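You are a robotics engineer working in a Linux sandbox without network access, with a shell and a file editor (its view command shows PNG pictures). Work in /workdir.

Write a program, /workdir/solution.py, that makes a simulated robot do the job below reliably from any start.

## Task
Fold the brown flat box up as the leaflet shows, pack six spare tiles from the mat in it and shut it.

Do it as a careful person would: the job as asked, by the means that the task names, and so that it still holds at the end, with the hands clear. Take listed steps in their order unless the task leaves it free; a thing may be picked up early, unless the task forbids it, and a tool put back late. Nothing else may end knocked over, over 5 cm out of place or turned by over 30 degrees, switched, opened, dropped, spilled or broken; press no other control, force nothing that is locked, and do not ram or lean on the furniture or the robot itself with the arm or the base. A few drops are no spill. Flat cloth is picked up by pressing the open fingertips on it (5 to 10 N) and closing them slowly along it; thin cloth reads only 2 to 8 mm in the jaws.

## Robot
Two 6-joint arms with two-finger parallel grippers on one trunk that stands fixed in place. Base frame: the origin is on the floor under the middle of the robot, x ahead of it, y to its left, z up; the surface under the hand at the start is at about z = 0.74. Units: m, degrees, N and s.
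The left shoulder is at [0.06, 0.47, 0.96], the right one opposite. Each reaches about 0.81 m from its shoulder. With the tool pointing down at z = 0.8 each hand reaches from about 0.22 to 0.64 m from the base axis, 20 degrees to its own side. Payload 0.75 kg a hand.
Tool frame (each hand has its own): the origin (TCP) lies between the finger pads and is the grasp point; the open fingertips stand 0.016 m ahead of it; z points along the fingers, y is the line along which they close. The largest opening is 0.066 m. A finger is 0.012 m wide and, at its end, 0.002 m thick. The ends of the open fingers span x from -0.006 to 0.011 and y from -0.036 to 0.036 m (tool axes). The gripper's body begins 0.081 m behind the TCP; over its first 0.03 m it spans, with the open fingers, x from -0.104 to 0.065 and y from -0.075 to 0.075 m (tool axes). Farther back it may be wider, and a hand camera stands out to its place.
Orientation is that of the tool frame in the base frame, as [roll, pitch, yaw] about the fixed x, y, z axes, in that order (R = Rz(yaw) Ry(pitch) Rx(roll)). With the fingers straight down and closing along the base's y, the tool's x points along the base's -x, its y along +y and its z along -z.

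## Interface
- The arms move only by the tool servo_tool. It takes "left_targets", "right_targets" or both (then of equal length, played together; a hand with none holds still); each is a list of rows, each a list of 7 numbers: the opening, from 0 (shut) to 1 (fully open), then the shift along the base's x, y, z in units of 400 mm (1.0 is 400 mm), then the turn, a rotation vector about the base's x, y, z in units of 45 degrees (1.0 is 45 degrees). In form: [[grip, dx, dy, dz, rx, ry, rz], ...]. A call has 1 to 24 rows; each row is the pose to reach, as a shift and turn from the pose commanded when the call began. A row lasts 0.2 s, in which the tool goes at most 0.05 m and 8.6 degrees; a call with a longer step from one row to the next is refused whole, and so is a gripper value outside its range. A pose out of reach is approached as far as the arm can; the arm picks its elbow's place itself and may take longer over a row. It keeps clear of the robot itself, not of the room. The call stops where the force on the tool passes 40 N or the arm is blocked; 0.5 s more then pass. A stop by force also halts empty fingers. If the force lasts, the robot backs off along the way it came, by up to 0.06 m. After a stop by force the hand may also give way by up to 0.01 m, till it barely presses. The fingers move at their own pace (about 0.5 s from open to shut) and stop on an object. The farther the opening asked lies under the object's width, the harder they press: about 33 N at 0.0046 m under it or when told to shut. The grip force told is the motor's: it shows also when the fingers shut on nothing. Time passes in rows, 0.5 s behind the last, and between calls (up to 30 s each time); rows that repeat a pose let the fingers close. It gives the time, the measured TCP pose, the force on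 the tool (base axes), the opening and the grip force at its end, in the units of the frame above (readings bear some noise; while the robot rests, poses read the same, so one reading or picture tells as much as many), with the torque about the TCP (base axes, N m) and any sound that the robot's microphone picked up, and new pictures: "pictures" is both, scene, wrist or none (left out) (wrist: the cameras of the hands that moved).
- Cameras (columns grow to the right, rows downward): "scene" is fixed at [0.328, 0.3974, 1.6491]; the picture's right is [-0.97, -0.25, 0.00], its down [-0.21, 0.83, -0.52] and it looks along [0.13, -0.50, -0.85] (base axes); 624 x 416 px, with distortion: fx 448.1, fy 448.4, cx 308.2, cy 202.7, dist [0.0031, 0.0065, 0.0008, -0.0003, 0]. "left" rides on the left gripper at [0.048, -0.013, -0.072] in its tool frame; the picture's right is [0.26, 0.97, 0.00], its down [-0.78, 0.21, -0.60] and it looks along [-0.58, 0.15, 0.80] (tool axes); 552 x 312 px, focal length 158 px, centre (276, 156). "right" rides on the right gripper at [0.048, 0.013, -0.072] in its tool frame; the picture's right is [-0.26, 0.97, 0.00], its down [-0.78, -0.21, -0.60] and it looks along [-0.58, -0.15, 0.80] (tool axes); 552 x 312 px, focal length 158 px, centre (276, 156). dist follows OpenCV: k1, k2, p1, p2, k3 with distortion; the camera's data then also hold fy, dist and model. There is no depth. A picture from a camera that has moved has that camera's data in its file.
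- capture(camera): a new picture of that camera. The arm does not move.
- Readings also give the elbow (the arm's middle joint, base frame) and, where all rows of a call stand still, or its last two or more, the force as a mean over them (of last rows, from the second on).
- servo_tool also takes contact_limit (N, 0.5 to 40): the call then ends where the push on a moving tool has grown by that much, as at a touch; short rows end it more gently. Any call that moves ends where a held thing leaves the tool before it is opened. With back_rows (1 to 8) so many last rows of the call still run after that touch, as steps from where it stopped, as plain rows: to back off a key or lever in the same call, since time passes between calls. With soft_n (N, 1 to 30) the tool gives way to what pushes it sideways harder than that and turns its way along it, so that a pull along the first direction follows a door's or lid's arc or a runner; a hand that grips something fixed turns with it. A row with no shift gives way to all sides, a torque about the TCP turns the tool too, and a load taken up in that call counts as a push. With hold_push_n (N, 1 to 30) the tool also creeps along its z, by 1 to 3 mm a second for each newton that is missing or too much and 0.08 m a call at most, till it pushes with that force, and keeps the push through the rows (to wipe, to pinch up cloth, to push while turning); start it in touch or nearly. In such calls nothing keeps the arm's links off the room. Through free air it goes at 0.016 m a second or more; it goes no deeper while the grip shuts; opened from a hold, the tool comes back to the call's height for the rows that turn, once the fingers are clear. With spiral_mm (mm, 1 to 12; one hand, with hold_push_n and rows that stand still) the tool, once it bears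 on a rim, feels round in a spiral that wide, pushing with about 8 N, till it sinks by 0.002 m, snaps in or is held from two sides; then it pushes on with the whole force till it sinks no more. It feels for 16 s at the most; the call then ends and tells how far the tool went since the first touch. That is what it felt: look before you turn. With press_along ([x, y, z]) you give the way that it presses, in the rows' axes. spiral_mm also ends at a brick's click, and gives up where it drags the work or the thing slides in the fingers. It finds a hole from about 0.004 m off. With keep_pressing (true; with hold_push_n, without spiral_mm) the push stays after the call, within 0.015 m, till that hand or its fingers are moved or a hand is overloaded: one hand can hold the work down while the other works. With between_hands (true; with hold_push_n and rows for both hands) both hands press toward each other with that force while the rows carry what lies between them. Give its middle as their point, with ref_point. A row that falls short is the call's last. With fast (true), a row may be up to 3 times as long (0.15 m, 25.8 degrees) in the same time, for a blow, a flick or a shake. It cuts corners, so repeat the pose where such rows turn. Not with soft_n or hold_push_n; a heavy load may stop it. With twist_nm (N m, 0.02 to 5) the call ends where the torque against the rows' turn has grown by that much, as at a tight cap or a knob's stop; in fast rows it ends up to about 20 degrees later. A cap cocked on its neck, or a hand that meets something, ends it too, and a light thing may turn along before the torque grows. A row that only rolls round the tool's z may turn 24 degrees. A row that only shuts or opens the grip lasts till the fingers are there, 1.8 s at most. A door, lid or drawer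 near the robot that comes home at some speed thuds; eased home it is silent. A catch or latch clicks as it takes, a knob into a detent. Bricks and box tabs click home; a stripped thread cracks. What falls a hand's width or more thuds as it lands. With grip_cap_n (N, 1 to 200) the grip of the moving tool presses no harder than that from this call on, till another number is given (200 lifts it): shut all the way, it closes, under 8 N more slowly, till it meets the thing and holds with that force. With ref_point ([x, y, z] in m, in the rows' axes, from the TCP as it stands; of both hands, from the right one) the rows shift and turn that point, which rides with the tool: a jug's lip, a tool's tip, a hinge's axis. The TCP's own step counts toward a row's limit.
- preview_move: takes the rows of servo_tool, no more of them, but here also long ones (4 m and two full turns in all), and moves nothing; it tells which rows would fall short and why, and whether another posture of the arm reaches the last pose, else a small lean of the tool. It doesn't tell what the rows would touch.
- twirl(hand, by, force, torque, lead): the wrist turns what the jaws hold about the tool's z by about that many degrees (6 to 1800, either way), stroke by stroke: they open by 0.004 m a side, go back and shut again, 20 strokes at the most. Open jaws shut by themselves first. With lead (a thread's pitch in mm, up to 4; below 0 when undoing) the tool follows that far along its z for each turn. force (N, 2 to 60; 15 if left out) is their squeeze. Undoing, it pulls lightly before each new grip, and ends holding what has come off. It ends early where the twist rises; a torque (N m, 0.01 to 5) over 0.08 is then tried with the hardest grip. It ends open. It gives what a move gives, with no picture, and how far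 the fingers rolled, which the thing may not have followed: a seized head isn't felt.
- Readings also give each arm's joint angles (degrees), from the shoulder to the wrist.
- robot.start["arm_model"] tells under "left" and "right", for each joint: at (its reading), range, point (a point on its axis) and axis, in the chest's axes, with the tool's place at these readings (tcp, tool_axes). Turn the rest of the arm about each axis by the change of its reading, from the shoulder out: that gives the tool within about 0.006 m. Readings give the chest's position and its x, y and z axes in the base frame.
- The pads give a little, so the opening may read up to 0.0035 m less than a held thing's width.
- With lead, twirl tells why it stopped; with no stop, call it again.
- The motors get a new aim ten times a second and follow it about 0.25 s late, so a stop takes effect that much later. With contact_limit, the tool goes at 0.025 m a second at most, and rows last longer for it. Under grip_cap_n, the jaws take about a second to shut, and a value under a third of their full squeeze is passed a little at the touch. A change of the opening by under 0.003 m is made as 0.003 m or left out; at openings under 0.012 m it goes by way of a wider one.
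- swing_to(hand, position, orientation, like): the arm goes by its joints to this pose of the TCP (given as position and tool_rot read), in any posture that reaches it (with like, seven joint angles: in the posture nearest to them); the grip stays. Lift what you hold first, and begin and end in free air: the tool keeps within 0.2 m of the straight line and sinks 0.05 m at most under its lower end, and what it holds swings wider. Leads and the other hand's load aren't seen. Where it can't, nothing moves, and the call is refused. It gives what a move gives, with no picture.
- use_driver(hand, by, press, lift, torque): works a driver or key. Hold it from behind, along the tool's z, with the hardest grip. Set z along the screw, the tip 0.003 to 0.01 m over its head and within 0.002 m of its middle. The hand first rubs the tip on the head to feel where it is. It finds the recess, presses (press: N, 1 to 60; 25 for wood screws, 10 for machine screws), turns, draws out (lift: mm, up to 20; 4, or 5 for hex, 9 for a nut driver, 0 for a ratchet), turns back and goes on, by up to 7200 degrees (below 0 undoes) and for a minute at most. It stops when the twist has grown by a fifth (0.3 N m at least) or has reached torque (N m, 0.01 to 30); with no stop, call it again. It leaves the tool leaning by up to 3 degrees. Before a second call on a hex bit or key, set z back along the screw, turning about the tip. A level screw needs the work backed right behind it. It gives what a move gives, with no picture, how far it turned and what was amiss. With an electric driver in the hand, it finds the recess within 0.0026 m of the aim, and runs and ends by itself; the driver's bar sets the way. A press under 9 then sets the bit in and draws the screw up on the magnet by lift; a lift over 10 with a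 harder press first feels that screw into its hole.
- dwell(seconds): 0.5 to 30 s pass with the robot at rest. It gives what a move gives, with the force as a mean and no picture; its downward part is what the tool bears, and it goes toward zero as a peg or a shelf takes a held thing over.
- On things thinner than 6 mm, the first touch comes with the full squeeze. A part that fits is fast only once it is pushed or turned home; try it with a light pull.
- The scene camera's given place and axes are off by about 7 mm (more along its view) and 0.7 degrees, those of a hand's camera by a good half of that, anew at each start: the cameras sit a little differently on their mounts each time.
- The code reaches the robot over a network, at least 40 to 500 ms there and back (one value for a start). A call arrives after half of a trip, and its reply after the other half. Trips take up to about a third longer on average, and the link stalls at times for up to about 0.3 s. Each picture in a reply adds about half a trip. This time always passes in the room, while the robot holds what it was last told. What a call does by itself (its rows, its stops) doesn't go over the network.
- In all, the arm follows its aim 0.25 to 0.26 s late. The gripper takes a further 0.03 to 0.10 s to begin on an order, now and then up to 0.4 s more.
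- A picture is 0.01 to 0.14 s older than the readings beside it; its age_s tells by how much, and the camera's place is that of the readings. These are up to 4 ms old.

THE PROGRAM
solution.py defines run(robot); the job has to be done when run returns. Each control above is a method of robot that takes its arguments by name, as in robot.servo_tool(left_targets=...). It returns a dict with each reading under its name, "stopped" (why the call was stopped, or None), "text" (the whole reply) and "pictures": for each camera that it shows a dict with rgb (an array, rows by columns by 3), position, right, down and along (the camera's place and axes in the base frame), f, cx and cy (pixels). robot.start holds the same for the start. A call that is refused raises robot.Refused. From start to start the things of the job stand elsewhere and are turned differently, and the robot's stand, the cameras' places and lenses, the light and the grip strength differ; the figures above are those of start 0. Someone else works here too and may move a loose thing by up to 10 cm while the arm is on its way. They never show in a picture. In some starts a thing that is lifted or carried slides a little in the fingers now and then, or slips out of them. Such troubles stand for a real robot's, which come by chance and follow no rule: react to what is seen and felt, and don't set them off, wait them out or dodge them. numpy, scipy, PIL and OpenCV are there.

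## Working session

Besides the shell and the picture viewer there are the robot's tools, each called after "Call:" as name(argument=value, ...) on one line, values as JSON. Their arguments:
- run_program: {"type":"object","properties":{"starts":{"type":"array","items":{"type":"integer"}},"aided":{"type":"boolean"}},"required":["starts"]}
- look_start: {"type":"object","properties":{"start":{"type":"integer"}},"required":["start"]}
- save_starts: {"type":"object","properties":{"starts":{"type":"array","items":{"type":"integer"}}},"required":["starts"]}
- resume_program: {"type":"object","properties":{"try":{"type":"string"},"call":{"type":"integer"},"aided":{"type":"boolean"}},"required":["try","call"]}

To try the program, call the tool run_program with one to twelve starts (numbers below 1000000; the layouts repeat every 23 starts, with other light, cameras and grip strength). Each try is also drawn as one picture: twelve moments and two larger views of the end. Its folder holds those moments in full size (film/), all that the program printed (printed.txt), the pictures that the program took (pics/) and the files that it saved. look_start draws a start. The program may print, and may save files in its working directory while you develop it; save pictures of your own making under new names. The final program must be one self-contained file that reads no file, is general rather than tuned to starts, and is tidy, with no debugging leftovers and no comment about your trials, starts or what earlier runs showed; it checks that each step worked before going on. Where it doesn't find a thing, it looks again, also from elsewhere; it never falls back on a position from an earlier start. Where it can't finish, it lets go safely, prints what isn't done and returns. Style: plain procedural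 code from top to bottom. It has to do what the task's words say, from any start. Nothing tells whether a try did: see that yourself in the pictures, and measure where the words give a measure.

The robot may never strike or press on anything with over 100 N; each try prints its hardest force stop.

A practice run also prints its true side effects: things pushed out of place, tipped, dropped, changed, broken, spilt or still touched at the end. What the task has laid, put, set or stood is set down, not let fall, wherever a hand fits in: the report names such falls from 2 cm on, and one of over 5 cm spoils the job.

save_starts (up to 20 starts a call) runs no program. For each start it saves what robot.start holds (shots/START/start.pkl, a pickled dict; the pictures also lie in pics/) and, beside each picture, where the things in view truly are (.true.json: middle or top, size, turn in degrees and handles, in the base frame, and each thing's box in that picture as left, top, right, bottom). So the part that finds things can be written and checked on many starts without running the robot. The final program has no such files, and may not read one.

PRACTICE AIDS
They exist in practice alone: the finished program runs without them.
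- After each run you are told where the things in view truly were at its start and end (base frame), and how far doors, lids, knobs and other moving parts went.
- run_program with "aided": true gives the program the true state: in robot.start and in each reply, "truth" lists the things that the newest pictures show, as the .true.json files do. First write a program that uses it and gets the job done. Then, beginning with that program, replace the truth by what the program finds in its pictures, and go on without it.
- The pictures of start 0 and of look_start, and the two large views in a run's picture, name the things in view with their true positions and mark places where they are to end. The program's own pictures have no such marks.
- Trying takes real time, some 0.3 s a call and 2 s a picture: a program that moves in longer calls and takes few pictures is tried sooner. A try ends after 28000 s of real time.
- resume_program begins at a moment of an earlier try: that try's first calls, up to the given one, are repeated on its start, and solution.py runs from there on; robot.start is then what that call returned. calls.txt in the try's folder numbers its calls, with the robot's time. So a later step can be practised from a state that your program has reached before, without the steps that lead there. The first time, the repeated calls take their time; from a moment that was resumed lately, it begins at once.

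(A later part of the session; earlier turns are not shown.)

```bash
cd /workdir; cut -c1-200 runs/083_start42/log.txt | sed 's/array//g; s/  */ /g' | head -130
```

```text
MARK 509 STEP 7 rolling the front wall over t814
 miss {'left': ([ 2. , -0.6, -0.4])} {'left': ([0., 0., 0.])}
524 t833 lean F [ 1 -8 2] gap 34.9/0 tip [ -52 -133 24] inner=1(13) rim=69(58) fearL=82(83) front=23(30) sideR=78(82) fearR=81(83) bearR=90(83) box[-2 -1]+0 t0
 miss {'left': ([2.1, 0.2, 0.3])} {'left': ([0., 0., 0.])}
526 t835 lean F [ 0 -10 3] gap 34.7/0 tip [ -52 -114 34] rim=80(58) front=48(30) box[-2 -1]+0 t0
 miss {'left': ([ 1.9, -0.4, -1.5])} {'left': ([0., 0., 0.])}
528 t837 lean F [ 0 -9 3] gap 34.9/0 tip [-52 -96 42] front=64(30) box[-2 -1]+0 t0
 miss {'left': ([ 1.4, -2. , -2.8])} {'left': ([0., 0., 0.])}
 miss {'left': ([ 1.7, -1.6, -2.3])} {'left': ([ 1.4, -2. , -2.8])}
 miss {'left': ([ 1.7, -1.1, -2.1])} {'left': ([ 3.1, -3.7, -5.1])}
532 t840 lean F [-2 6 1] gap 40.7/1 tip [-52 -80 45] fearL=93(83) front=72(30) fearR=94(83) sideL=79(81) box[-2 -1]+0 t0
 miss {'left': ([ 0.5, 0. , -1.8])} {'left': ([ 3.1, -3.7, -5.1])}
534 t842 lean F [ 0 -10 3] gap 40.5/0 tip [-51 -71 43] fearL=105(83) front=80(30) fearR=106(83) box[-2 -1]+0 t0
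 miss {'left': ([ 0.3, -0.6, -4.9])} {'left': ([ 3.1, -3.7, -5.1])}
 miss {'left': ([ 0.6, -1.6, -4. ])} {'left': ([ 3.4, -4.2, -10. ])}
 miss {'left': ([ 0.9, -2.1, -2.4])} {'left': ([ 4. , -5.8, -13.9])}
538 t844 lean F [-1 4 9] gap 42.0/3 tip [-51 -64 38] fearL=116(83) rim=83(58) front=88(30) fearR=118(83) sideR=86(82) sideL=86(81) box[-2 -1]+0 t0
 miss {'left': ([0.7, 1.6, 0.4])} {'left': ([ 4.9, -8. , -16.3])}
540 t846 lean F [-1 -6 11] gap 41.6/2 tip [-51 -65 32] fearL=113(83) rim=94(58) front=86(30) fearR=115(83) sideR=92(82) sideL=92(81) box[-2 -1]+0 t0
543 t847 gripping F [-2 4 6] gap 32.5/10 tip [-50 -69 34] fearL=98(83) inner=10(13) front=82(30) fearR=104(83) box[-2 -1]+0 t0
548 t857 down F [1 0 7] gap 48.3/0 tip [ 56 -62 39] fearL=89(83) fearR=89(83) rim=91(90) front=82(85) inner=21(20) sideR=91(98) sideL=91(89) box[ 5 -1]-2 t0
549 t858 down F [1 1 4] gap 43.0/1 tip [ 57 -62 26] rim=82(90) front=85(85) inner=51(20) box[ 5 -1]-2 t0
 call 550 stopped in row 2 (left hand): the held thing left the tool; the commanded pose is now the measured one
551 t863 down F [-1 1 3] gap 37.8/2 tip [ 52 -70 8] rim=97(90) front=88(85) inner=49(20) box[-5 -1]-10 t1
552 t864 down F [ 9 4 25] gap 35.5/3 tip [ 51 -70 5] inner=52(20) box[-5 -1]-10 t0
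554 t866 squeezed F [13 12 28] gap 27.7/19 tip [ 49 -72 5] inner=60(20) box[-4 0]-10 t0
MISHAP 556 the right hand cannot reach the work
 FIX 571 sideR 78 98
 FIX 572 sideR 78 98
 FIX 576 sideR 78 98
 FIX 583 sideR 78 97
583 t916 moved F [ 1 0 -2] gap 62.2/0 tip [108 -1 67] sideR=78(97) fearR=82(83) inner=36(20) front=50(85) rim=60(90) bearL=82(81) box[-2 -3]+0 t0
 FIX 587 sideR 78 97
 FIX 596 sideR 78 97
 miss {'left': ([-1.9, -0.7, 0.1])} {'left': ([0., 0., 0.])}
601 t937 lean F [ 0 -5 2] gap 35.1/0 tip [ -48 -133 23] sideL=78(86) box[ 2 -8]+0 t0
 miss {'left': ([ 0.2, -2.9, -3.1])} {'left': ([0., 0., 0.])}
 miss {'left': ([-0.4, 0.3, 2.1])} {'left': ([ 0.2, -2.9, -3.1])}
604 t939 lean F [ 0 5 -1] gap 35.1/0 tip [ -50 -114 33] box[ 2 -7]+0 t0
 miss {'left': ([-0.1, -1. , -3. ])} {'left': ([ 0.2, -2.9, -3.1])}
606 t941 lean F [ 0 -6 1] gap 35.1/0 tip [-50 -96 44] box[ 2 -7]+0 t0
 miss {'left': ([-1. , -1.1, -4.9])} {'left': ([ 0.2, -2.9, -3.1])}
 miss {'left': ([-1.5, -1.3, -2.4])} {'left': ([-0.9, -4. , -8. ])}
609 t944 lean F [0 0 3] gap 41.2/1 tip [-48 -80 46] rim=65(90) front=53(85) box[ 2 -7]+0 t0
 miss {'left': ([-0.2, -0.7, -2.9])} {'left': ([-0.9, -4. , -8. ])}
611 t945 lean F [ 1 -7 2] gap 41.2/1 tip [-50 -70 44] front=62(85) fearR=93(83) box[ 2 -7]+0 t0
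 miss {'left': ([-0.1, -1.4, -6.5])} {'left': ([-0.9, -4. , -8. ])}
 miss {'left': ([ 0.1, -3.4, -4.9])} {'left': ([ -1. , -5.4, -14.6])}
 miss {'left': ([ 0.6, -2.1, -5.1])} {'left': ([ -0.9, -8.8, -19.4])}
615 t949 lean F [-1 7 4] gap 40.7/4 tip [-51 -64 40] front=71(85) fearR=104(83) box[ 2 -7]+0 t0
 miss {'left': ([ 0.8, -2.2, -6.4])} {'left': ([ -0.3, -10.8, -22. ])}
 miss {'left': ([ 0.7, -2.1, -6.5])} {'left': ([ 0.5, -13. , -22. ])}
 miss {'left': ([ 0.6, 0.5, -7.1])} {'left': ([ 1.2, -15.1, -22. ])}
619 t951 lean F [-2 6 4] gap 40.3/2 tip [-51 -64 39] box[ 2 -7]+0 t0
622 t954 gripping F [-2 -1 3] gap 28.3/10 tip [-50 -73 37] rim=73(90) inner=45(20) front=62(85) fearR=96(83) sideR=90(97) sideL=90(86) box[ 2 -7]+0 t0
631 t966 down F [ 9 2 21] gap 47.9/0 tip [ 56 -62 45] rim=83(90) inner=33(20) sideL=90(89) box[ 6 -2]-2 t0
632 t967 down F [ 8 4 29] gap 44.3/0 tip [ 49 -66 43] rim=86(90) inner=29(20) box[ 6 -3]-3 t3
633 t967 squeezed F [ 8 4 29] gap 44.3/0 tip [ 49 -66 43] box[ 6 -3]-3 t3
652 t995 moved F [ 1 0 -3] gap 61.9/0 tip [103 -1 67] sideR=78(86) fearR=82(83) inner=36(20) front=37(50) rim=58(58) box[ 4 -1]+0 t0
 miss {'left': ([-0.6, -0.1, -0.7])} {'left': ([0., 0., 0.])}
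669 t1014 lean F [ 0 -5 0] gap 35.3/0 tip [ -49 -134 24] sideL=78(90) box[-3 -3]+2 t0
 miss {'left': ([-0.6, -1.4, -2.3])} {'left': ([0., 0., 0.])}
671 t1016 lean F [ 1 -6 1] gap 35.3/0 tip [ -49 -112 37] front=44(50) box[-3 -3]+2 t0
 miss {'left': ([ 0.2, -1.4, -5.2])} {'left': ([0., 0., 0.])}
 miss {'left': ([ 0.4, -2.9, -3.2])} {'left': ([ 0.2, -1.4, -5.2])}
 miss {'left': ([-1.5, -3.6, -3.8])} {'left': ([ 0.6, -4.3, -8.4])}
675 t1020 lean F [ 0 3 -1] gap 35.3/0 tip [-49 -93 45] rim=64(58) front=52(50) box[-2 -2]+2 t0
 miss {'left': ([-0.9, 2.9, 0.6])} {'left': ([ -0.9, -7.9, -12.2])}
677 t1021 lean F [ 1 -7 4] gap 40.1/0 tip [-49 -84 43] rim=66(58) front=60(50) fearR=92(83) box[-2 -2]+2 t0
 miss {'left': ([ 0.1, 2.8, -0. ])} {'left': ([ -0.9, -7.9, -12.2])}
679 t1022 lean F [ 1 -9 4] gap 39.9/0 tip [-50 -74 41] front=70(50) fearR=105(83) box[-2 -2]+2 t0
 miss {'left': ([ 0.2, 1.4, -3.3])} {'left': ([ -0.9, -7.9, -12.2])}
 miss {'left': ([ 0.2, -0.6, -2. ])} {'left': ([ -0.7, -6.5, -15.4])}
682 t1025 lean F [ 0 -7 7] gap 40.7/4 tip [-50 -65 37] front=80(50) fearR=118(83) sideR=83(85) sideL=83(90) box[-2 -2]+2 t0
 miss {'left': ([ 0.4, 0.2, -3.7])} {'left': ([ -0.7, -6.5, -15.4])}
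 miss {'left': ([ 0.5, -1.4, -1.9])} {'left': ([ -0.3, -6.3, -19.1])}
685 t1027 lean F [ 0 -12 10] gap 40.9/4 tip [-51 -62 34] fearL=125(83) front=86(50) fearR=127(83) sideR=88(85) sideL=88(90) box[-2 -2]+2 t0
688 t1029 gripping F [-1 6 6] gap 38.4/10 tip [-51 -65 35] rim=66(58) front=82(50) fearR=123(83) box[-2 -2]+2 t0
697 t1041 down F [ 8 3 19] gap 48.1/1 tip [ 57 -62 43] rim=66(90) inner=44(20) front=82(85) sideR=92(96) sideL=92(89) box[ 6 -1]-2 t0
 call 698 stopped in row 2 (right hand): the force on the tool passed its limit at 42 N (the readings are from after the stop); the commanded pose is now the measured one
MISHAP 698 a move was cut short: stopped in row 2 (right hand): the force on the tool passed its limit at 42 N (the readings are from after the stop); the commanded pose is now the measured one
 FIX 712 sideR 78 96
 FIX 713 sideR 78 96
 FIX 717 sideR 78 96
 FIX 724 sideR 78 96
724 t1089 moved F [ 1 0 -4] gap 61.7/0 tip [109 -2 70] sideR=78(96) fearR=82(83) inner=36(20) front=47(85) rim=60(90) box[-2 -3]+0 t0
 FIX 728 sideR 78 96
 FIX 735 sideR 78 96
 miss {'left': ([-0.7, -0.9, -0.5])} {'left': ([0., 0., 0.])}
740 t1108 lean F [ 1 -5 1] gap 34.7/0 tip [ -49 -133 24] sideL=78(86) box[-2 -2]+1 t0
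 miss {'left': ([ 0.7, -1.4, -0.9])} {'left': ([0., 0., 0.])}
742 t1110 lean F [ 0 -5 0] gap 34.7/0 tip [ -51 -112 36] box[-2 -2]+1 t0
 miss {'left': ([ 0. , -1.2, -1.4])} {'left': ([0., 0., 0.])}
744 t1112 lean F [ 0 -7 1] gap 34.7/0 tip [-50 -96 42] front=59(85) box[-2 -2]+1 t0
 miss {'left': ([ 0.6, -1.6, -2. ])} {'left': ([0., 0., 0.])}
746 t1113 lean F [ 1 -8 2] gap 38.4/0 tip [-51 -79 45] front=65(85) fearR=89(83) box[-2 -2]+1 t0
 miss {'left': ([ 0.2, -1.2, -2.3])} {'left': ([0., 0., 0.])}
748 t1115 lean F [ 0 -9 3] gap 39.5/2 tip [-50 -70 44] front=74(85) fearR=101(83) box[-2 -2]+1 t0
 miss {'left': ([ 0.3, -0.9, -4.9])} {'left': ([0., 0., 0.])}
 miss {'left': ([ 0.4, -2.2, -3.7])} {'left': ([ 0.3, -0.9, -4.9])}
 miss {'left': ([ 0.5, -2.5, -3.3])} {'left': ([ 0.7, -3.1, -8.6])}
752 t1118 lean F [-1 3 3] gap 40.3/4 tip [-51 -63 39] front=85(85) fearR=114(83) sideR=81(96) sideL=81(86) box[-2 -2]+1 t0
 miss {'left': ([ 0.3, -0.5, -2.3])} {'left': ([ 1.2, -5.6, -11.9])}
754 t1119 lean F [-2 0 8] gap 41.2/2 tip [-50 -63 35] fearL=120(83) inner=38(20) front=90(85) fearR=122(83) sideR=86(96) sideL=86(86) box[-2 -2]+1 t0
757 t1121 gripping F [-1 4 4] gap 33.2/10 tip [-51 -69 37] rim=66(90) inner=41(20) front=79(85) fearR=107(83) box[-2 -2]+1 t0
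 FIX 761 sideR 88 96
763 t1132 down F [ 0 -1 4] gap 48.3/0 tip [ 57 -62 38] rim=72(90) inner=49(20) sideR=92(96) sideL=92(89) box[ 5 -2]-3 t0
764 t1133 down F [0 0 5] gap 43.0/0 tip [ 57 -62 27] rim=57(90) front=82(85) inner=78(20) box[ 4 -1]-3 t0
 call 765 stopped in row 1 (left hand): the held thing left the tool; the commanded pose is now the measured one
766 t1137 down F [2 3 1] gap 37.8/5 tip [ 59 -63 11] rim=64(90) front=84(85) inner=74(20) box[1 1]-5 t0
 call 767 stopped in row 2 (right hand): the held thing left the tool; the commanded pose is now the measured one
768 t1140 down F [ 6 1 11] gap 35.3/1 tip [ 58 -65 4] rim=75(90) front=86(85) inner=71(20) box[2 3]-4 t0
770 t1142 squeezed F [ 8 7 13] gap 17.6/16 tip [ 56 -71 4] front=89(85) inner=91(20) sideR=88(96) sideL=88(89) box[3 4]-4 t0
MISHAP 772 the right hand cannot reach the work
FAILED rolling the front wall over the right hand cannot reach the work
MARK 772 t1145
MARK 779 end
```

```bash
cd /workdir && ls && wc -l src/*.py && cat exp.py && cat mk.sh && cat brief.sh
```

```text
__pycache__
b1.py
b2.py
b3.py
bench.py
brief.sh
c_job_old.py
d5.pkl
dbg.py
exp.py
exp_main.py
exp_ratchet.py
fits.py
forces.py
geo0.py
kin.py
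lib0.py
mk.sh
model0.py
off.py
pics
runs
scan.py
scan2.py
scan3.py
scan4.py
scan5.py
scan6.py
set1.pkl
sheet.py
shots
solution.py
src
src_bak_071
src_bak_078
src_bak_079
start0
t1.py
t10.py
t11.py
t12.py
t13.py
t2.py
t3.py
t4.py
t5.py
t6.py
t7.py
t8.py
t9.py
tools.py
v
vis.py
  257 src/a_vis.py
  556 src/b_rig.py
  564 src/c_job.py
  139 src/d_tiles.py
  104 src/dev.py
  181 src/e_lid.py
   85 src/f_run.py
 1886 total
RESUME=('080_start42',509)
def experiment(rig):
    steps(rig,7,9)
cd /workdir; cat src/[a-z]_*.py src/dev.py ${1:-exp.py} > solution.py; python3 -c "import solution"
#!/bin/sh
# brief.sh RUNGLOB : the short story of each run
for d in runs/$1*; do echo "== $d"; grep -E "MARK|MISHAP|FAILED|UNFIN|NOFIT|FIX|measured |lid seen|click| slot " $d/log.txt | sed -E 's/ F \[[^]]*\] gap [^ ]* tip \[[^]]*\]//; s/MARK ([0-9]*) STEP ([0-9]*) .* (t[0-9]*)$/\n#\2 @\1 \3/; s/ box\[.*//; s/ true \[.*//; s/a move was cut short: //; s/ \(the readings.*//; s/^ *//' | cut -c1-${2:-70} | tr '\n' '|' | sed 's/||/\n/g'; echo; done
```

```bash
cd /workdir && cat src/b_rig.py
```

```text
# ---------------------------------------------------------------- arms
import re
from types import SimpleNamespace

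HANDS = ('left', 'right')
JOINTS = [0, 1, 3, 4, 5, 6]
FULL_GAP = 66.0
TABLE = 740.0
TIP = np.array([2.8, 0, 16.0])
DOWN = np.diag([-1.0, 1, -1])
# How far the tool trails its command: per joint by friction, by the hand's weight and by chance, then a fixed offset.
TRAIL = {'left': [0.18, 1.35, 0.55, 0.17, 0.22, 0.17, 0, -0.2, -0.1, -0.7, 0, 0] + [0] * 6 + [0, 0, -5, -0.4, 0.9, 0],
         'right': [0.2, 1.05, 0.5, 0.2, 0.25, 0.3, 0, -0.3, -0.1, -0.65, 0, 0] + [0] * 6 + [0, 0, -11, 1.3, 0.9, 0]}
TRAIL_SPREAD = np.array([0.04, 0.15, 0.08, 0.05, 0.05, 0.06, 0, 0.2, 0.2, 0.2, 0.4, 0] + [0.08, 0.2, 0.25, 0.2, 0.2, 0.2] + [1.5, 1.5, 4, 0.3, 0.3, 0.3])
CHANCE = np.arange(12, 18)
PLATFORM = (180.0, 840.0)
HULL = np.array([(x * w, y * h, z) for x in (-1, 1) for y in (-1, 1) for w, h, z in ((5, 36, 16), (22, 56, -25), (22, 62, -70), (35, 75, -100), (40, 40, -190))]
                + [(-104, y, z) for y in (-25, 25) for z in (-85, -125)])
STIFFNESS = np.array([200, 220, 250, 40, 80, 12.0])


class Unfinished(Exception):
    pass


def rotvec(R):
    return np.degrees(Rotation.from_matrix(R).as_rotvec())


def unit(v):
    v = np.asarray(v, float)
    return v / np.linalg.norm(v)


def difference(A, B):
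    """Shift and turn that take pose B to pose A."""
    return np.r_[A[:3, 3] - B[:3, 3], rotvec(A[:3, :3] @ B[:3, :3].T)]


def moved(T, step):
    step = np.r_[step, 0, 0, 0]
    return frame(T[:3, 3] + step[:3], turn(step[3:6]) @ T[:3, :3])


def forward(arm, q):
    """The tool's pose, the Jacobian (per radian) and the joints' places."""
    R, t, points, axes = np.eye(3), np.zeros(3), [], []
    for point, axis, spin in zip(arm.points, arm.axes, turn(arm.axes * (q - arm.at)[:, None])):
        points.append(R @ point + t)
        axes.append(R @ axis)
        t, R = t + R @ (point - spin @ point), R @ spin
    T = frame(t, R) @ arm.tool
    points, axes = np.array(points), np.array(axes)
    return T, np.vstack([np.cross(axes, T[:3, 3] - points).T, axes.T]), points


def inverse(arm, T, q, rounds=25):
    """Joint angles near q for this pose, and by how many mm they miss it."""
    weight = np.array([1, 1, 1, 200, 200, 200.0])
    for _ in range(rounds):
        now, J, _ = forward(arm, q)
        miss = difference(T, now) * [1, 1, 1, *np.radians(weight[3:])]
        if np.abs(miss).max() < 0.01:
            break
        J = J * weight[:, None]
        step = np.linalg.solve(J.T @ J + 10 * np.eye(6), J.T @ miss)
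        q = np.clip(q + np.degrees(step * min(1, 0.5 / np.abs(step).max())), *arm.limits.T)
    return q, np.linalg.norm(miss)


def posture(arm, T):
    """Elbow-up joint angles for this pose, and by how many mm they miss it."""
    reach = T[:3, 3] - 190 * T[:3, 2] - arm.points[1]
    swing = np.degrees(np.arctan2(-np.sign(arm.points[1][1]) * reach[1], reach[0]))
    best = None
    for roll in (0, 120, -120):
        q, miss = inverse(arm, T, np.array([swing, 35, 90, 0, 55, roll]), 40)
        miss += max(0, abs(q[3]) - 120)
        if best is None or miss < best[1]:
            best = q, miss
        if miss < 0.1:
            break
    return best


def read_pose(reply, hand):
    return frame(np.array(reply[hand + '_position']) / MM, Rotation.from_euler('xyz', reply[hand + '_tool_rot'], degrees=True).as_matrix())


def take_reply(rig, reply):
    rig.reply = reply
    rig.clicks += str(reply.get('heard')).count('click')
    for hand, arm in rig.arms.items():
        arm.read = read_pose(reply, hand)
        q = inverse(arm, arm.read, np.array(reply[hand + '_joint angles'])[JOINTS], 3)[0]
        change = q - getattr(arm, 'q', q)
        arm.q, arm.change, arm.gap = q, change, reply[hand + '_finger_gap'] / MM
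        arm.force = np.array(reply[hand + '_force'])
        kept = np.exp(-np.linalg.norm(change * [1, 1, 1, 1, 1, 0.5]) / 25)
        drift(rig.state, rig.cov, SLOT[hand, 'play'], kept, PLAY)
        drift(arm.trail, arm.trail_cov, CHANCE, kept, TRAIL_SPREAD[CHANCE])


def true_joints(rig, hand, state=None):
    state = rig.state if state is None else state
    return rig.arms[hand].q + state[SLOT[hand, 'joints']] + state[SLOT[hand, 'play']]


def true_pose(rig, hand, state=None):
    return forward(rig.arms[hand], true_joints(rig, hand, state))[0]


# ---------------------------------------------------------------- what is known about the box and the robot's errors
FOLDS = NAMES[1:]
UNKNOWN = 30.0
PLAY = np.array([0.12, 0.15, 0.15, 0.3, 0.35, 0.3])
SLOT = {'box': np.arange(6), 'folds': 6 + np.arange(len(FOLDS))}
for _key in [(_h, _k) for _h in HANDS for _k in ('joints', 'play', 'mount')] + [('scene', 'mount')]:
    SLOT[_key] = max(_v.max() for _v in SLOT.values()) + 1 + np.arange(6)
SLOT.update({_n: 6 + _i for _i, _n in enumerate(FOLDS)})


def drift(state, cov, slot, kept, spread):
    state[slot] *= kept
    cov[slot] *= kept
    cov[:, slot] *= kept
    cov[slot, slot] += (1 - kept ** 2) * np.square(spread)


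def believe(rig, name, value, spread):
    drift(rig.state, rig.cov, SLOT[name], 0.0, spread)
    rig.state[SLOT[name]] = value


def unsure(rig, name):
    """Whether a panel's angle, or that of one that carries it, is too loosely known to look for its lines."""
    return name != 'base' and (rig.cov[SLOT[name], SLOT[name]] >= UNKNOWN ** 2 - 1 or unsure(rig, PANELS[name][0]))


def doubt(rig, name, spread):
    rig.cov[SLOT[name], SLOT[name]] += np.square(spread)


def box_pose(rig, state=None):
    b = (rig.state if state is None else state)[SLOT['box']]
    return frame(b[:3], turn([b[3], b[4], 0]) @ turn([0, 0, b[5]]))


def fold_angles(rig):
    return dict(zip(FOLDS, rig.state[SLOT['folds']]))


def set_up(robot):
    start = robot.start
    size = SLOT['scene', 'mount'][-1] + 1
    rig = SimpleNamespace(robot=robot, arms={}, state=np.zeros(size), cov=np.zeros((size, size)), mounts={}, carrying=False, clicks=0, packed=[], shapes=[{}])
    chest = frame(np.array(start['chest position']) / MM, Rotation.from_matrix(np.array(start['chest axes']).T).as_matrix())
    for hand in HANDS:
        model = start['arm_model'][hand]
        axes = np.array(model['axis'])[JOINTS] @ chest[:3, :3].T
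        rig.arms[hand] = SimpleNamespace(
            at=np.array(model['at'])[JOINTS], limits=np.array(model['range'])[JOINTS],
            points=apply(chest, np.array(model['point'])[JOINTS] / MM), axes=axes / np.linalg.norm(axes, axis=1)[:, None],
            tool=chest @ frame(np.array(model['tcp']) / MM, Rotation.from_matrix(np.array(model['tool_axes']).T).as_matrix()),
            command=read_pose(start, hand), grip=min(FULL_GAP, start[hand + '_finger_gap'] / MM), lag=np.zeros(6), view=None,
            trail=np.array(TRAIL[hand], float), trail_cov=np.diag(TRAIL_SPREAD ** 2))
        believe(rig, (hand, 'joints'), 0, [0.6, 0.6, 0.6, 2, 2, 2.5])
        believe(rig, (hand, 'play'), 0, PLAY)
        believe(rig, (hand, 'mount'), 0, [3.5, 3.5, 3.5, 0.3, 0.3, 0.3])
        rig.mounts[hand] = np.linalg.inv(read_pose(start, hand)) @ camera_frame(start['pictures'][hand])
    rig.mounts['scene'] = camera_frame(start['pictures']['scene'])
    believe(rig, ('scene', 'mount'), 0, [7, 7, 12, 0.6, 0.6, 0.6])
    believe(rig, 'folds', 0, 0.01)
    believe(rig, 'box', [*WORK[:2], TABLE, 0, 0, 0], 0.01)
    take_reply(rig, start)
    for arm in rig.arms.values():
        arm.aim = arm.q
    return rig


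def camera_pose(rig, camera, state=None):
    state = rig.state if state is None else state
    mount = moved(rig.mounts[camera], state[SLOT[camera, 'mount']])
    return mount if camera == 'scene' else true_pose(rig, camera, state) @ mount


def update(rig, H, x, spread):
    """Take in that H @ state has turned out to be off by x, with this remaining covariance."""
    before = H @ rig.cov @ H.T + 1e-9 * np.eye(len(H))
    gain = np.linalg.solve(before, H @ rig.cov).T
    rig.state += gain @ x
    rig.cov -= gain @ (before - spread) @ gain.T
    rig.cov = (rig.cov + rig.cov.T) / 2


def finger_outline(gap):
    """Points on the outline of the fingers' ends as a hand camera sees them, and the outline's way there."""
    back = np.linspace(2, 26, 9)[:, None]
    edges = [([7.54, gap / 2 + 2.66, 16.2] + back * [0.21, 0.4, -1], [0.21, 0.4, -1]),
             ([-1.91, gap / 2, 16.2] + back * [-0.35, 0.09, -1], [0.35, -0.09, 1]),
             (np.linspace([0, gap / 2, 16.2], [5.5, gap / 2, 16.2], 4), [1, 0, 0])]
    points = np.vstack([p for p, _ in edges])
    ways = np.vstack([np.tile(w, (len(p), 1)) for p, w in edges])
    return np.vstack([points, points * [1, -1, 1]]), np.vstack([ways, ways * [-1, 1, -1]])


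def sample(image, pixels):
    grid = pixels.astype(np.float32).reshape(len(pixels), -1, 2)
    return cv2.remap(image, grid, None, cv2.INTER_LINEAR).reshape(pixels.shape[:-1] + image.shape[2:])


def see_fingers(rig, hand, picture):
    """Finds how the hand camera sits, from the outline of the open fingers."""
    slot = SLOT[hand, 'mount']
    points, ways = finger_outline(rig.arms[hand].gap)
    pixels = lambda x, p=points: project(picture, apply(np.linalg.inv(moved(rig.mounts[hand], rig.state[slot] + x)), p))
    along = pixels(0, points + ways) - pixels(0)
    inward = along[:, ::-1] * [-1, 1] / np.linalg.norm(along, axis=1)[:, None]
    grey = cv2.GaussianBlur(picture['rgb'].astype(np.float32).mean(2), (0, 0), 0.7)
    soft = cv2.GaussianBlur(np.log(grey + 10), (0, 0), 1.3)
    shifts = np.stack(np.meshgrid(np.arange(-25, 26), np.arange(-25, 26)), -1).reshape(-1, 1, 2)
    guesses = [pixels(np.r_[rig.mounts[hand][:3, 2] * d, 0, 0, 0]) + shifts for d in range(-12, 13, 3)]
    values = [np.minimum(sample(soft, g - 2 * inward) - sample(soft, g + 2 * inward), 0.7).mean(1) for g in guesses]
    level, shift = np.unravel_index(np.argmax(values), np.shape(values))
    if values[level][shift] < 0.3:
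        return False
    guess, x = guesses[level][shift], np.zeros(6)
    prior = np.linalg.inv(rig.cov[np.ix_(slot, slot)])
    offsets = np.arange(-5, 5.1, 0.25)
    for first in (True, False, False):
        slope = -np.gradient(sample(grey, guess[:, None] + inward[:, None] * offsets[:, None]), axis=1)
        peak = np.maximum(slope - 0.5 * slope.max(1, keepdims=True), 0)
        edge = guess + inward * ((peak * offsets).sum(1) / (peak.sum(1) + 1e-9))[:, None]
        clear = slope.max(1) > 3
        for k in range(6):
            miss = ((edge - pixels(x)) * inward).sum(1)
            J = np.array([((pixels(x + 0.01 * e) - pixels(x)) * inward).sum(1) / 0.01 for e in np.eye(6)]).T
            weight = clear / 0.4 ** 2 / (1 if first and k == 0 else 1 + (miss / 0.5) ** 2)
            spread = np.linalg.inv(prior + (J.T * weight) @ J)
            x = x + spread @ ((J.T * weight) @ miss - prior @ x)
        guess = pixels(x)
    if (clear & (np.abs(miss) < 0.6)).mean() < 0.7:
        return False
    update(rig, np.eye(len(rig.state))[slot], x, spread)
    return True


def see_box(rig, camera, picture, least=0.5):
    """Fits the box's pose and fold angles to a picture. Returns how much of the picture that explains, or None if it does not suit."""
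    seen_from = lambda state: np.linalg.inv(box_pose(rig, state)) @ camera_pose(rig, camera, state)
    eye = seen_from(rig.state)
    panels = [name for name in NAMES if not unsure(rig, name)]
    loose = [name for name in panels[1:] if rig.cov[SLOT[name], SLOT[name]] > 0.05]
    H = np.zeros((6 + len(loose), len(rig.state)))
    own = [SLOT[camera, part] for part in (('mount',) if camera == 'scene' else ('joints', 'play', 'mount'))]
    for k in np.concatenate([SLOT['box']] + own):
        H[:6, k] = difference(seen_from(rig.state + 0.01 * np.eye(len(rig.state))[k]), eye) / 0.01
    for row, name in enumerate(loose):
        H[6 + row, SLOT[name]] = 1
    angles = fold_angles(rig)

    def model(x):
        return np.linalg.inv(moved(eye, x[:6])), {**angles, **{name: angles[name] + d for name, d in zip(loose, x[6:])}}

    if 'prepared' not in picture:
        picture['prepared'] = prepare(picture)
    fit = fit_lines(picture, picture['prepared'], model, panels, H @ rig.cov @ H.T + 1e-6 * np.eye(len(H)))
    rig.fit = fit and (fit['used'], fit['quality'])  #dev
    if fit is None or fit['used'] < 12 or fit['quality'] < least:
        return None
    update(rig, H, fit['x'], fit['spread'])
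    return fit['used'] * (fit['quality'] - 0.3)


def best_of(rig, guesses, pictures):
    """Tries each guess, a dict of what to believe, on the pictures and keeps the one that explains most.
    Returns all that suit, as (merit, state, covariance)."""
    before, trials = (rig.state, rig.cov), []
    for guess in guesses:
        rig.state, rig.cov = before[0].copy(), before[1].copy()
        for name, belief in guess.items():
            believe(rig, name, *belief)
        merit = sum(see_box(rig, camera, picture) or 0 for camera, picture in pictures.items())
        if merit:
            trials.append((merit, rig.state, rig.cov))
        DEBUG.append((merit, rig.state, rig.fit))  #dev
    _, rig.state, rig.cov = max(trials, key=lambda trial: trial[0], default=(0, *before))
    return trials


def from_above(rig, camera, picture, image, xs, ys, height):
    """The image laid on a level grid: rows go along x, columns along y."""
    X, Y = np.meshgrid(xs, ys, indexing='ij')
    local = apply(np.linalg.inv(camera_pose(rig, camera)), np.dstack([X, Y, np.full(X.shape, TABLE + height)]))
    pixels = np.where(local[..., 2:] > 20, np.clip(project(picture, local), -9, 9999), -9)
    return cv2.remap(image, pixels.astype(np.float32), None, cv2.INTER_LINEAR)


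def detail(values, valid, fine, coarse):
    blur = lambda sigma: cv2.GaussianBlur(values * valid, (0, 0), sigma) / (cv2.GaussianBlur(valid, (0, 0), sigma) + 1e-6)
    return (blur(fine) - blur(coarse)) * valid


def likely_spots(rig, camera, picture, middle, reach, yaws, step=2.5, count=3):
    """Where the box may be, as (x, y, yaw): its shape and lines are matched to the picture laid on the table."""
    half = int(340 / step)
    xs, ys = (c + step * np.arange(-int(reach / step) - half, int(reach / step) + half + 1) for c in middle)
    top = from_above(rig, camera, picture, prepare(picture), xs, ys, THICK)
    valid = (top[..., 3] > 0.99).astype(np.float32)
    warm = np.clip(detail(top[..., 0] - top[..., 2], valid, 1, 7) / 0.05, -1, 1)
    dark = np.clip(-detail(top[..., :3].mean(2), valid, 0.8, 2.5) / 0.025, -1, 1)
    eye, scores = camera_pose(rig, camera)[:3, 3] - [*middle, TABLE + THICK], []
    for yaw in yaws:
        shape, lines = np.zeros((2, 2 * half + 1, 2 * half + 1), np.float32)
        for name, T in panel_frames(fold_angles(rig)).items():
            corners = apply(frame(axes=turn([0, 0, yaw])) @ T, np.pad(PANELS[name][3], ((0, 0), (0, 1))))
            shadow = eye[:2] + (corners - eye)[:, :2] * eye[2] / (eye[2] - corners[:, 2:])
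            outline = np.rint(shadow[:, ::-1] / step + half).astype(np.int32)
            cv2.fillPoly(shape, [outline], 1)
            cv2.polylines(lines, [outline], True, 1)
        everywhere = np.ones_like(shape)
        scores.append(cv2.matchTemplate(warm, detail(shape, everywhere, 1, 7), cv2.TM_CCORR)
                      + 3 * cv2.matchTemplate(dark, detail(lines, everywhere, 1.2, 3.5), cv2.TM_CCORR))
    scores, spots = np.array(scores), []
    for _ in range(count):
        k, i, j = np.unravel_index(scores.argmax(), scores.shape)
        spots.append((xs[i + half], ys[j + half], yaws[k]))
        scores[np.abs((yaws - yaws[k] + 180) % 360 - 180) < 8, max(0, i - 6):i + 7, max(0, j - 6):j + 7] = -np.inf
    return spots


def look(rig, camera):
    return rig.robot.capture(camera=camera)['pictures'][camera]


# ---------------------------------------------------------------- motion
def send(rig, rows, **options):
    """Plays rows of (commanded pose, opening in mm) for one or both hands. A card that leaves the jaws is no reason to end."""
    while any(rows.values()):
        targets, done = {}, 22
        for hand, steps in rows.items():
            arm = rig.arms[hand]
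            targets[hand + '_targets'] = [[float(np.clip(gap / FULL_GAP, 0, 1)), *(difference(T, arm.command) / [400, 400, 400, 45, 45, 45]).tolist()]
                                          for T, gap in steps[:done]]
            arm.command, arm.grip = steps[:done][-1]
        reply = rig.robot.servo_tool(**targets, **options)
        take_reply(rig, reply)
        if reply['stopped'] and 'left the tool' in reply['stopped'] and not rig.carrying:
            count = len(next(iter(rows.values())))
            done = min(count, int(re.search(r'row (\d+)', reply['stopped']).group(1))) - 1
            for hand, arm in rig.arms.items():
                steps = rows.get(hand, [(arm.command, arm.grip)] * count)[done:]
                arm.command, way = arm.read, difference(steps[0][0], arm.read)
                rows[hand] = [(moved(arm.read, way * part), steps[0][1]) for part in np.linspace(0, 1, 7)[1:-1]] + steps
        elif reply['stopped'] or 'out of reach' in reply['text']:
            for hand, arm in rig.arms.items():
                if hand in rows or reply['stopped']:
                    arm.command, arm.aim = arm.read, arm.q
                    drift(arm.trail, arm.trail_cov, np.arange(18, 24), 0.0, [8, 8, 8, 1.5, 1.5, 1.5])
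            raise Unfinished('a move was cut short: %s' % (reply['stopped'] or 'out of reach'))
        else:
            rows = {hand: steps[done:] for hand, steps in rows.items()}


def trail_terms(arm, q):
    T, J, points = forward(arm, q)
    weight = (np.cross(apply(T, (0, 0, -110)) - points, (0, 0, -0.01)) * J[3:].T).sum(1)
    J[:3] = np.radians(J[:3])
    offset = np.eye(6)
    offset[3:, 3:] = T[:3, :3]
    return T, np.hstack([J * arm.lag, J * weight, J, offset])


def bent(T, J, force, at):
    """How far the command has to lie beyond the tool for it to push with this force at this point of it."""
    torque = np.degrees(J[:3]).T @ force + J[3:].T @ np.cross(T[:3, :3] @ at, force)
    return J @ np.degrees(torque * MM / STIFFNESS)


def learn_trail(arm):
    """After a move through free air: learns from how far the tool came to rest off its command."""
    T, H = trail_terms(arm, arm.q)
    J = H[:, CHANCE]
    noise = 0.05 + np.where(arm.change * arm.lag > 0.1, 0, 0.25 * arm.trail[:6])
    gain = np.linalg.solve(H @ arm.trail_cov @ H.T + (J * noise ** 2) @ J.T + 0.01 * np.eye(6), H @ arm.trail_cov).T
    arm.trail = arm.trail + gain @ (difference(arm.command, T) - H @ arm.trail)
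    arm.trail_cov = arm.trail_cov - gain @ H @ arm.trail_cov + np.diag(np.isin(np.arange(24), CHANCE) * 0.04 ** 2)
    arm.aim = arm.q


def play(rig, paths, rest=0, push={}, **options):
    """Plays rows of (motor angles to reach, opening), commanding ahead by each joint's friction and sag."""
    rows = {}
    for hand, path in paths.items():
        arm = rig.arms[hand]
        rows[hand] = []
        for q, gap in path:
            arm.lag = np.clip(arm.lag + (q - arm.aim) / 0.08, -1, 1)
            arm.aim = q
            T, H = trail_terms(arm, q)
            ahead = H @ arm.trail
            if hand in push:
                force, at = push[hand]
                give = bent(T, H[:, CHANCE], unit(force), at)
                parts = unit(force) @ H[:3, CHANCE] * arm.trail[:6]
                ahead += give * (np.linalg.norm(force) + (np.abs(parts).sum() - parts @ arm.lag) / (give[:3] @ unit(force)))
            rows[hand].append((moved(T, ahead), gap))
    count = len(rows[hand])
    fine = {hand: [] for hand in rows}
    for k in range(count):
        last = {hand: fine[hand][-1] if k else (rig.arms[hand].command, rig.arms[hand].grip) for hand in rows}
        steps = {hand: difference(rows[hand][k][0], last[hand][0]) for hand in rows}
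        parts = int(max(np.ceil(max(np.linalg.norm(d[:3]) / (7 if push else 45), np.linalg.norm(d[3:]) / 8, 1)) for d in steps.values()))
        for hand in rows:
            fine[hand] += [(moved(last[hand][0], steps[hand] * (j + 1) / parts), rows[hand][k][1]) for j in range(parts)]
    send(rig, {hand: steps + steps[-1:] * rest for hand, steps in fine.items()}, **options)


def joint_error(rig, hand):
    return true_joints(rig, hand) - rig.arms[hand].q


def aimed_pose(rig, hand):
    return forward(rig.arms[hand], rig.arms[hand].aim + joint_error(rig, hand))[0]


def glide(rig, keys, pace=(15, 5), **options):
    """Moves the hands on straight lines through keys: for each hand a list of (true pose, opening or None)."""
    now = {hand: (aimed_pose(rig, hand), rig.arms[hand].grip, rig.arms[hand].aim + joint_error(rig, hand)) for hand in keys}
    paths = {hand: [] for hand in keys}
    for k in range(len(next(iter(keys.values())))):
        steps = {hand: difference(keys[hand][k][0], now[hand][0]) for hand in keys}
        count = int(max(np.ceil(max(np.linalg.norm(d[:3]) / pace[0], np.linalg.norm(d[3:]) / pace[1], 1)) for d in steps.values()))
        for hand in keys:
            (T, gap, q), (goal, new_gap) = now[hand], keys[hand][k]
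            new_gap = gap if new_gap is None else new_gap
            for j in range(1, count + 1):
                q, miss = inverse(rig.arms[hand], moved(T, steps[hand] * j / count), q)
                if miss > 8:
                    raise Unfinished('the %s hand cannot reach the work' % hand)
                paths[hand].append((q - joint_error(rig, hand), gap + (new_gap - gap) * j / count))
            now[hand] = goal, new_gap, q
    play(rig, paths, **options)


def go(rig, hand, T, gap=None, **options):
    glide(rig, {hand: [(T, gap)]}, **options)


def settle(rig, hand, T, within=1.2, rounds=2):
    """In free air: corrects the command till the tool is truly at this pose."""
    arm = rig.arms[hand]
    for _ in range(rounds):
        learn_trail(arm)
        miss = difference(T, true_pose(rig, hand))
        if np.linalg.norm(miss[:3]) < within and np.linalg.norm(miss[3:]) < 0.6 * within:
            break
        go(rig, hand, T)


def strain(arm, poses, q=None):
    """How ill a path suits the arm: 0 is easy, 1 is barely possible."""
    q, miss = posture(arm, poses[0]) if q is None else inverse(arm, poses[0], q)
    worst = miss
    for A, B in zip(poses[:1] + poses, poses):
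        step = difference(B, A)
        count = int(max(np.linalg.norm(step[:3]) / 40, np.linalg.norm(step[3:]) / 10)) + 1
        for k in range(1, count + 1):
            if worst > 3:
                return worst
            T = moved(A, step * k / count)
            new, miss = inverse(arm, T, q)
            hull = apply(T, HULL)
            miss = max(miss, 1 + np.minimum(PLATFORM[0] - hull[:, 0], PLATFORM[1] - hull[:, 2]).max() / 15)
            room = np.minimum(new - arm.limits[:, 0], arm.limits[:, 1] - new)
            whirl = np.abs(new - q)[3:].max() / max(np.linalg.norm(step[3:]) / count, np.linalg.norm(step[:3]) / count / 4, 1)
            worst, q = max(worst, miss, (6 / (room + 0.1)).max(), whirl / 5), new
    return worst


# ---------------------------------------------------------------- ways through free air
FINGER = np.array([2, 12, 24, 38, 54, 72.0])
BODY = np.array([(0, y, -100, 28) for y in (-52, -25, 0, 25, 52)] + [(-45, 0, -105, 28), (-78, 0, -105, 28), (48, 0, -85, 22), (0, 0, -145, 42), (0, 0, -190, 42)])
DETOURS = ((0, 0), (0, 45), (45, 0), (45, 55), (0, 110), (80, 120), (40, 190))
LEAFLET_X = 640.0
ROOM = 22.0


def arm_balls(arm, q, gap):
    """Balls that cover the hand and the forearm: rows of x, y, z and radius."""
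    T, _, points = forward(arm, q)
    fingers = [np.c_[2.8 - 0.07 * FINGER, side * (gap / 2 + 0.5 + 0.23 * np.minimum(FINGER, 45)), 16 - FINGER, 4.5 + 0.28 * FINGER] for side in (-1, 1)]
    hand = np.vstack(fingers + [BODY])
    forearm = np.linspace(apply(T, [0, 0, -190]), points[2], 5)[1:]
    return np.vstack([np.c_[apply(T, hand[:, :3]), hand[:, 3]], np.c_[forearm, [45] * 4]])


def crowding(rig, hand, path, gap):
    """How much a path of joint angles comes too near the box, the table and what stands on it, the platform or the other arm."""
    if not len(path):
        return 0.0
    balls = np.array([arm_balls(rig.arms[hand], q, gap) for q in path])
    p, other = balls[..., :3], HANDS[hand == 'left']
    apart = [p[..., 2] - TABLE - 22, np.maximum(p[..., 0] - PLATFORM[0] + 20, p[..., 2] - PLATFORM[1] + 10), np.maximum(LEAFLET_X + ROOM - p[..., 0], p[..., 2] - 1100)]
    for ball in arm_balls(rig.arms[other], true_joints(rig, other), rig.arms[other].gap):
        apart.append(np.linalg.norm(p - ball[:3], axis=-1) - ball[3])
    for name, T in panel_frames(fold_angles(rig)).items():
        local, corners = apply(np.linalg.inv(box_pose(rig) @ T), p), np.array(PANELS[name][3], float)
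        ways = np.roll(corners, -1, 0) - corners
        outward = ways[:, ::-1] * (1, -1) / np.linalg.norm(ways, axis=1)[:, None]
        beside = (local[..., :2] @ outward.T - (corners * outward).sum(1)).max(-1)
        apart.append(np.hypot(np.maximum(beside, 0), local[..., 2]))
    return float((np.maximum(0, ROOM - (np.min(apart, 0) - balls[..., 3]).min(1)) ** 2).sum())


def by_joints(a, b):
    return np.linspace(a, b, int(np.ceil(np.abs((b - a) / [4, 4, 4, 6, 6, 7]).max())) + 1)[1:]


def detours(rig, hand, q, gap):
    """Straight ways out from a posture, back along the tool and up: each as (cost, joint angles on the way)."""
    arm = rig.arms[hand]
    T, ways = forward(arm, q)[0], []
    for back, rise in DETOURS:
        path, miss, corners = [q], 0, np.cumsum([[0, 0, 0], -back * T[:3, 2], [0, 0, rise]], 0)
        for a, b in zip(corners, corners[1:]):
            for shift in np.linspace(a, b, int(np.ceil(np.linalg.norm(b - a) / 18)) + 1)[1:]:
                new, off = inverse(arm, moved(T, shift), path[-1])
                miss = max(miss, off, np.abs(new - path[-1]).max() / 5)
                path.append(new)
        if miss < 4:
            ways.append((len(path) + 0.2 * crowding(rig, hand, path[1:], gap), path))
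    return ways


def travel(rig, hand, T, gap=None):
    """Goes to a pose by the shortest way that keeps clear of things."""
    arm, error = rig.arms[hand], joint_error(rig, hand)
    gap = arm.grip if gap is None else gap
    if np.abs(difference(T, aimed_pose(rig, hand))).max() < 6:
        return go(rig, hand, T, gap) if gap != arm.grip else None
    goal, miss = posture(arm, T)
    if miss > 8:
        raise Unfinished('the %s hand cannot reach the work' % hand)
    ins = detours(rig, hand, goal, gap)
    plans = [(a + b + len(by_joints(out[-1], into[-1])), out, into) for a, out in detours(rig, hand, arm.aim + error, arm.gap) for b, into in ins]
    best = (np.inf,)
    for cost, out, into in sorted(plans, key=lambda plan: plan[0]):
        if cost < best[0]:
            middle = by_joints(out[-1], into[-1])
            cost += 0.2 * crowding(rig, hand, middle[:-1], gap)
            best = min(best, (cost, [(q, arm.grip) for q in out[1:]] + [(q, gap) for q in (*middle, *into[-2::-1], goal)]), key=lambda plan: plan[0])
    play(rig, {hand: [(q - error, opening) for q, opening in best[1]]})
    settle(rig, hand, T)
```

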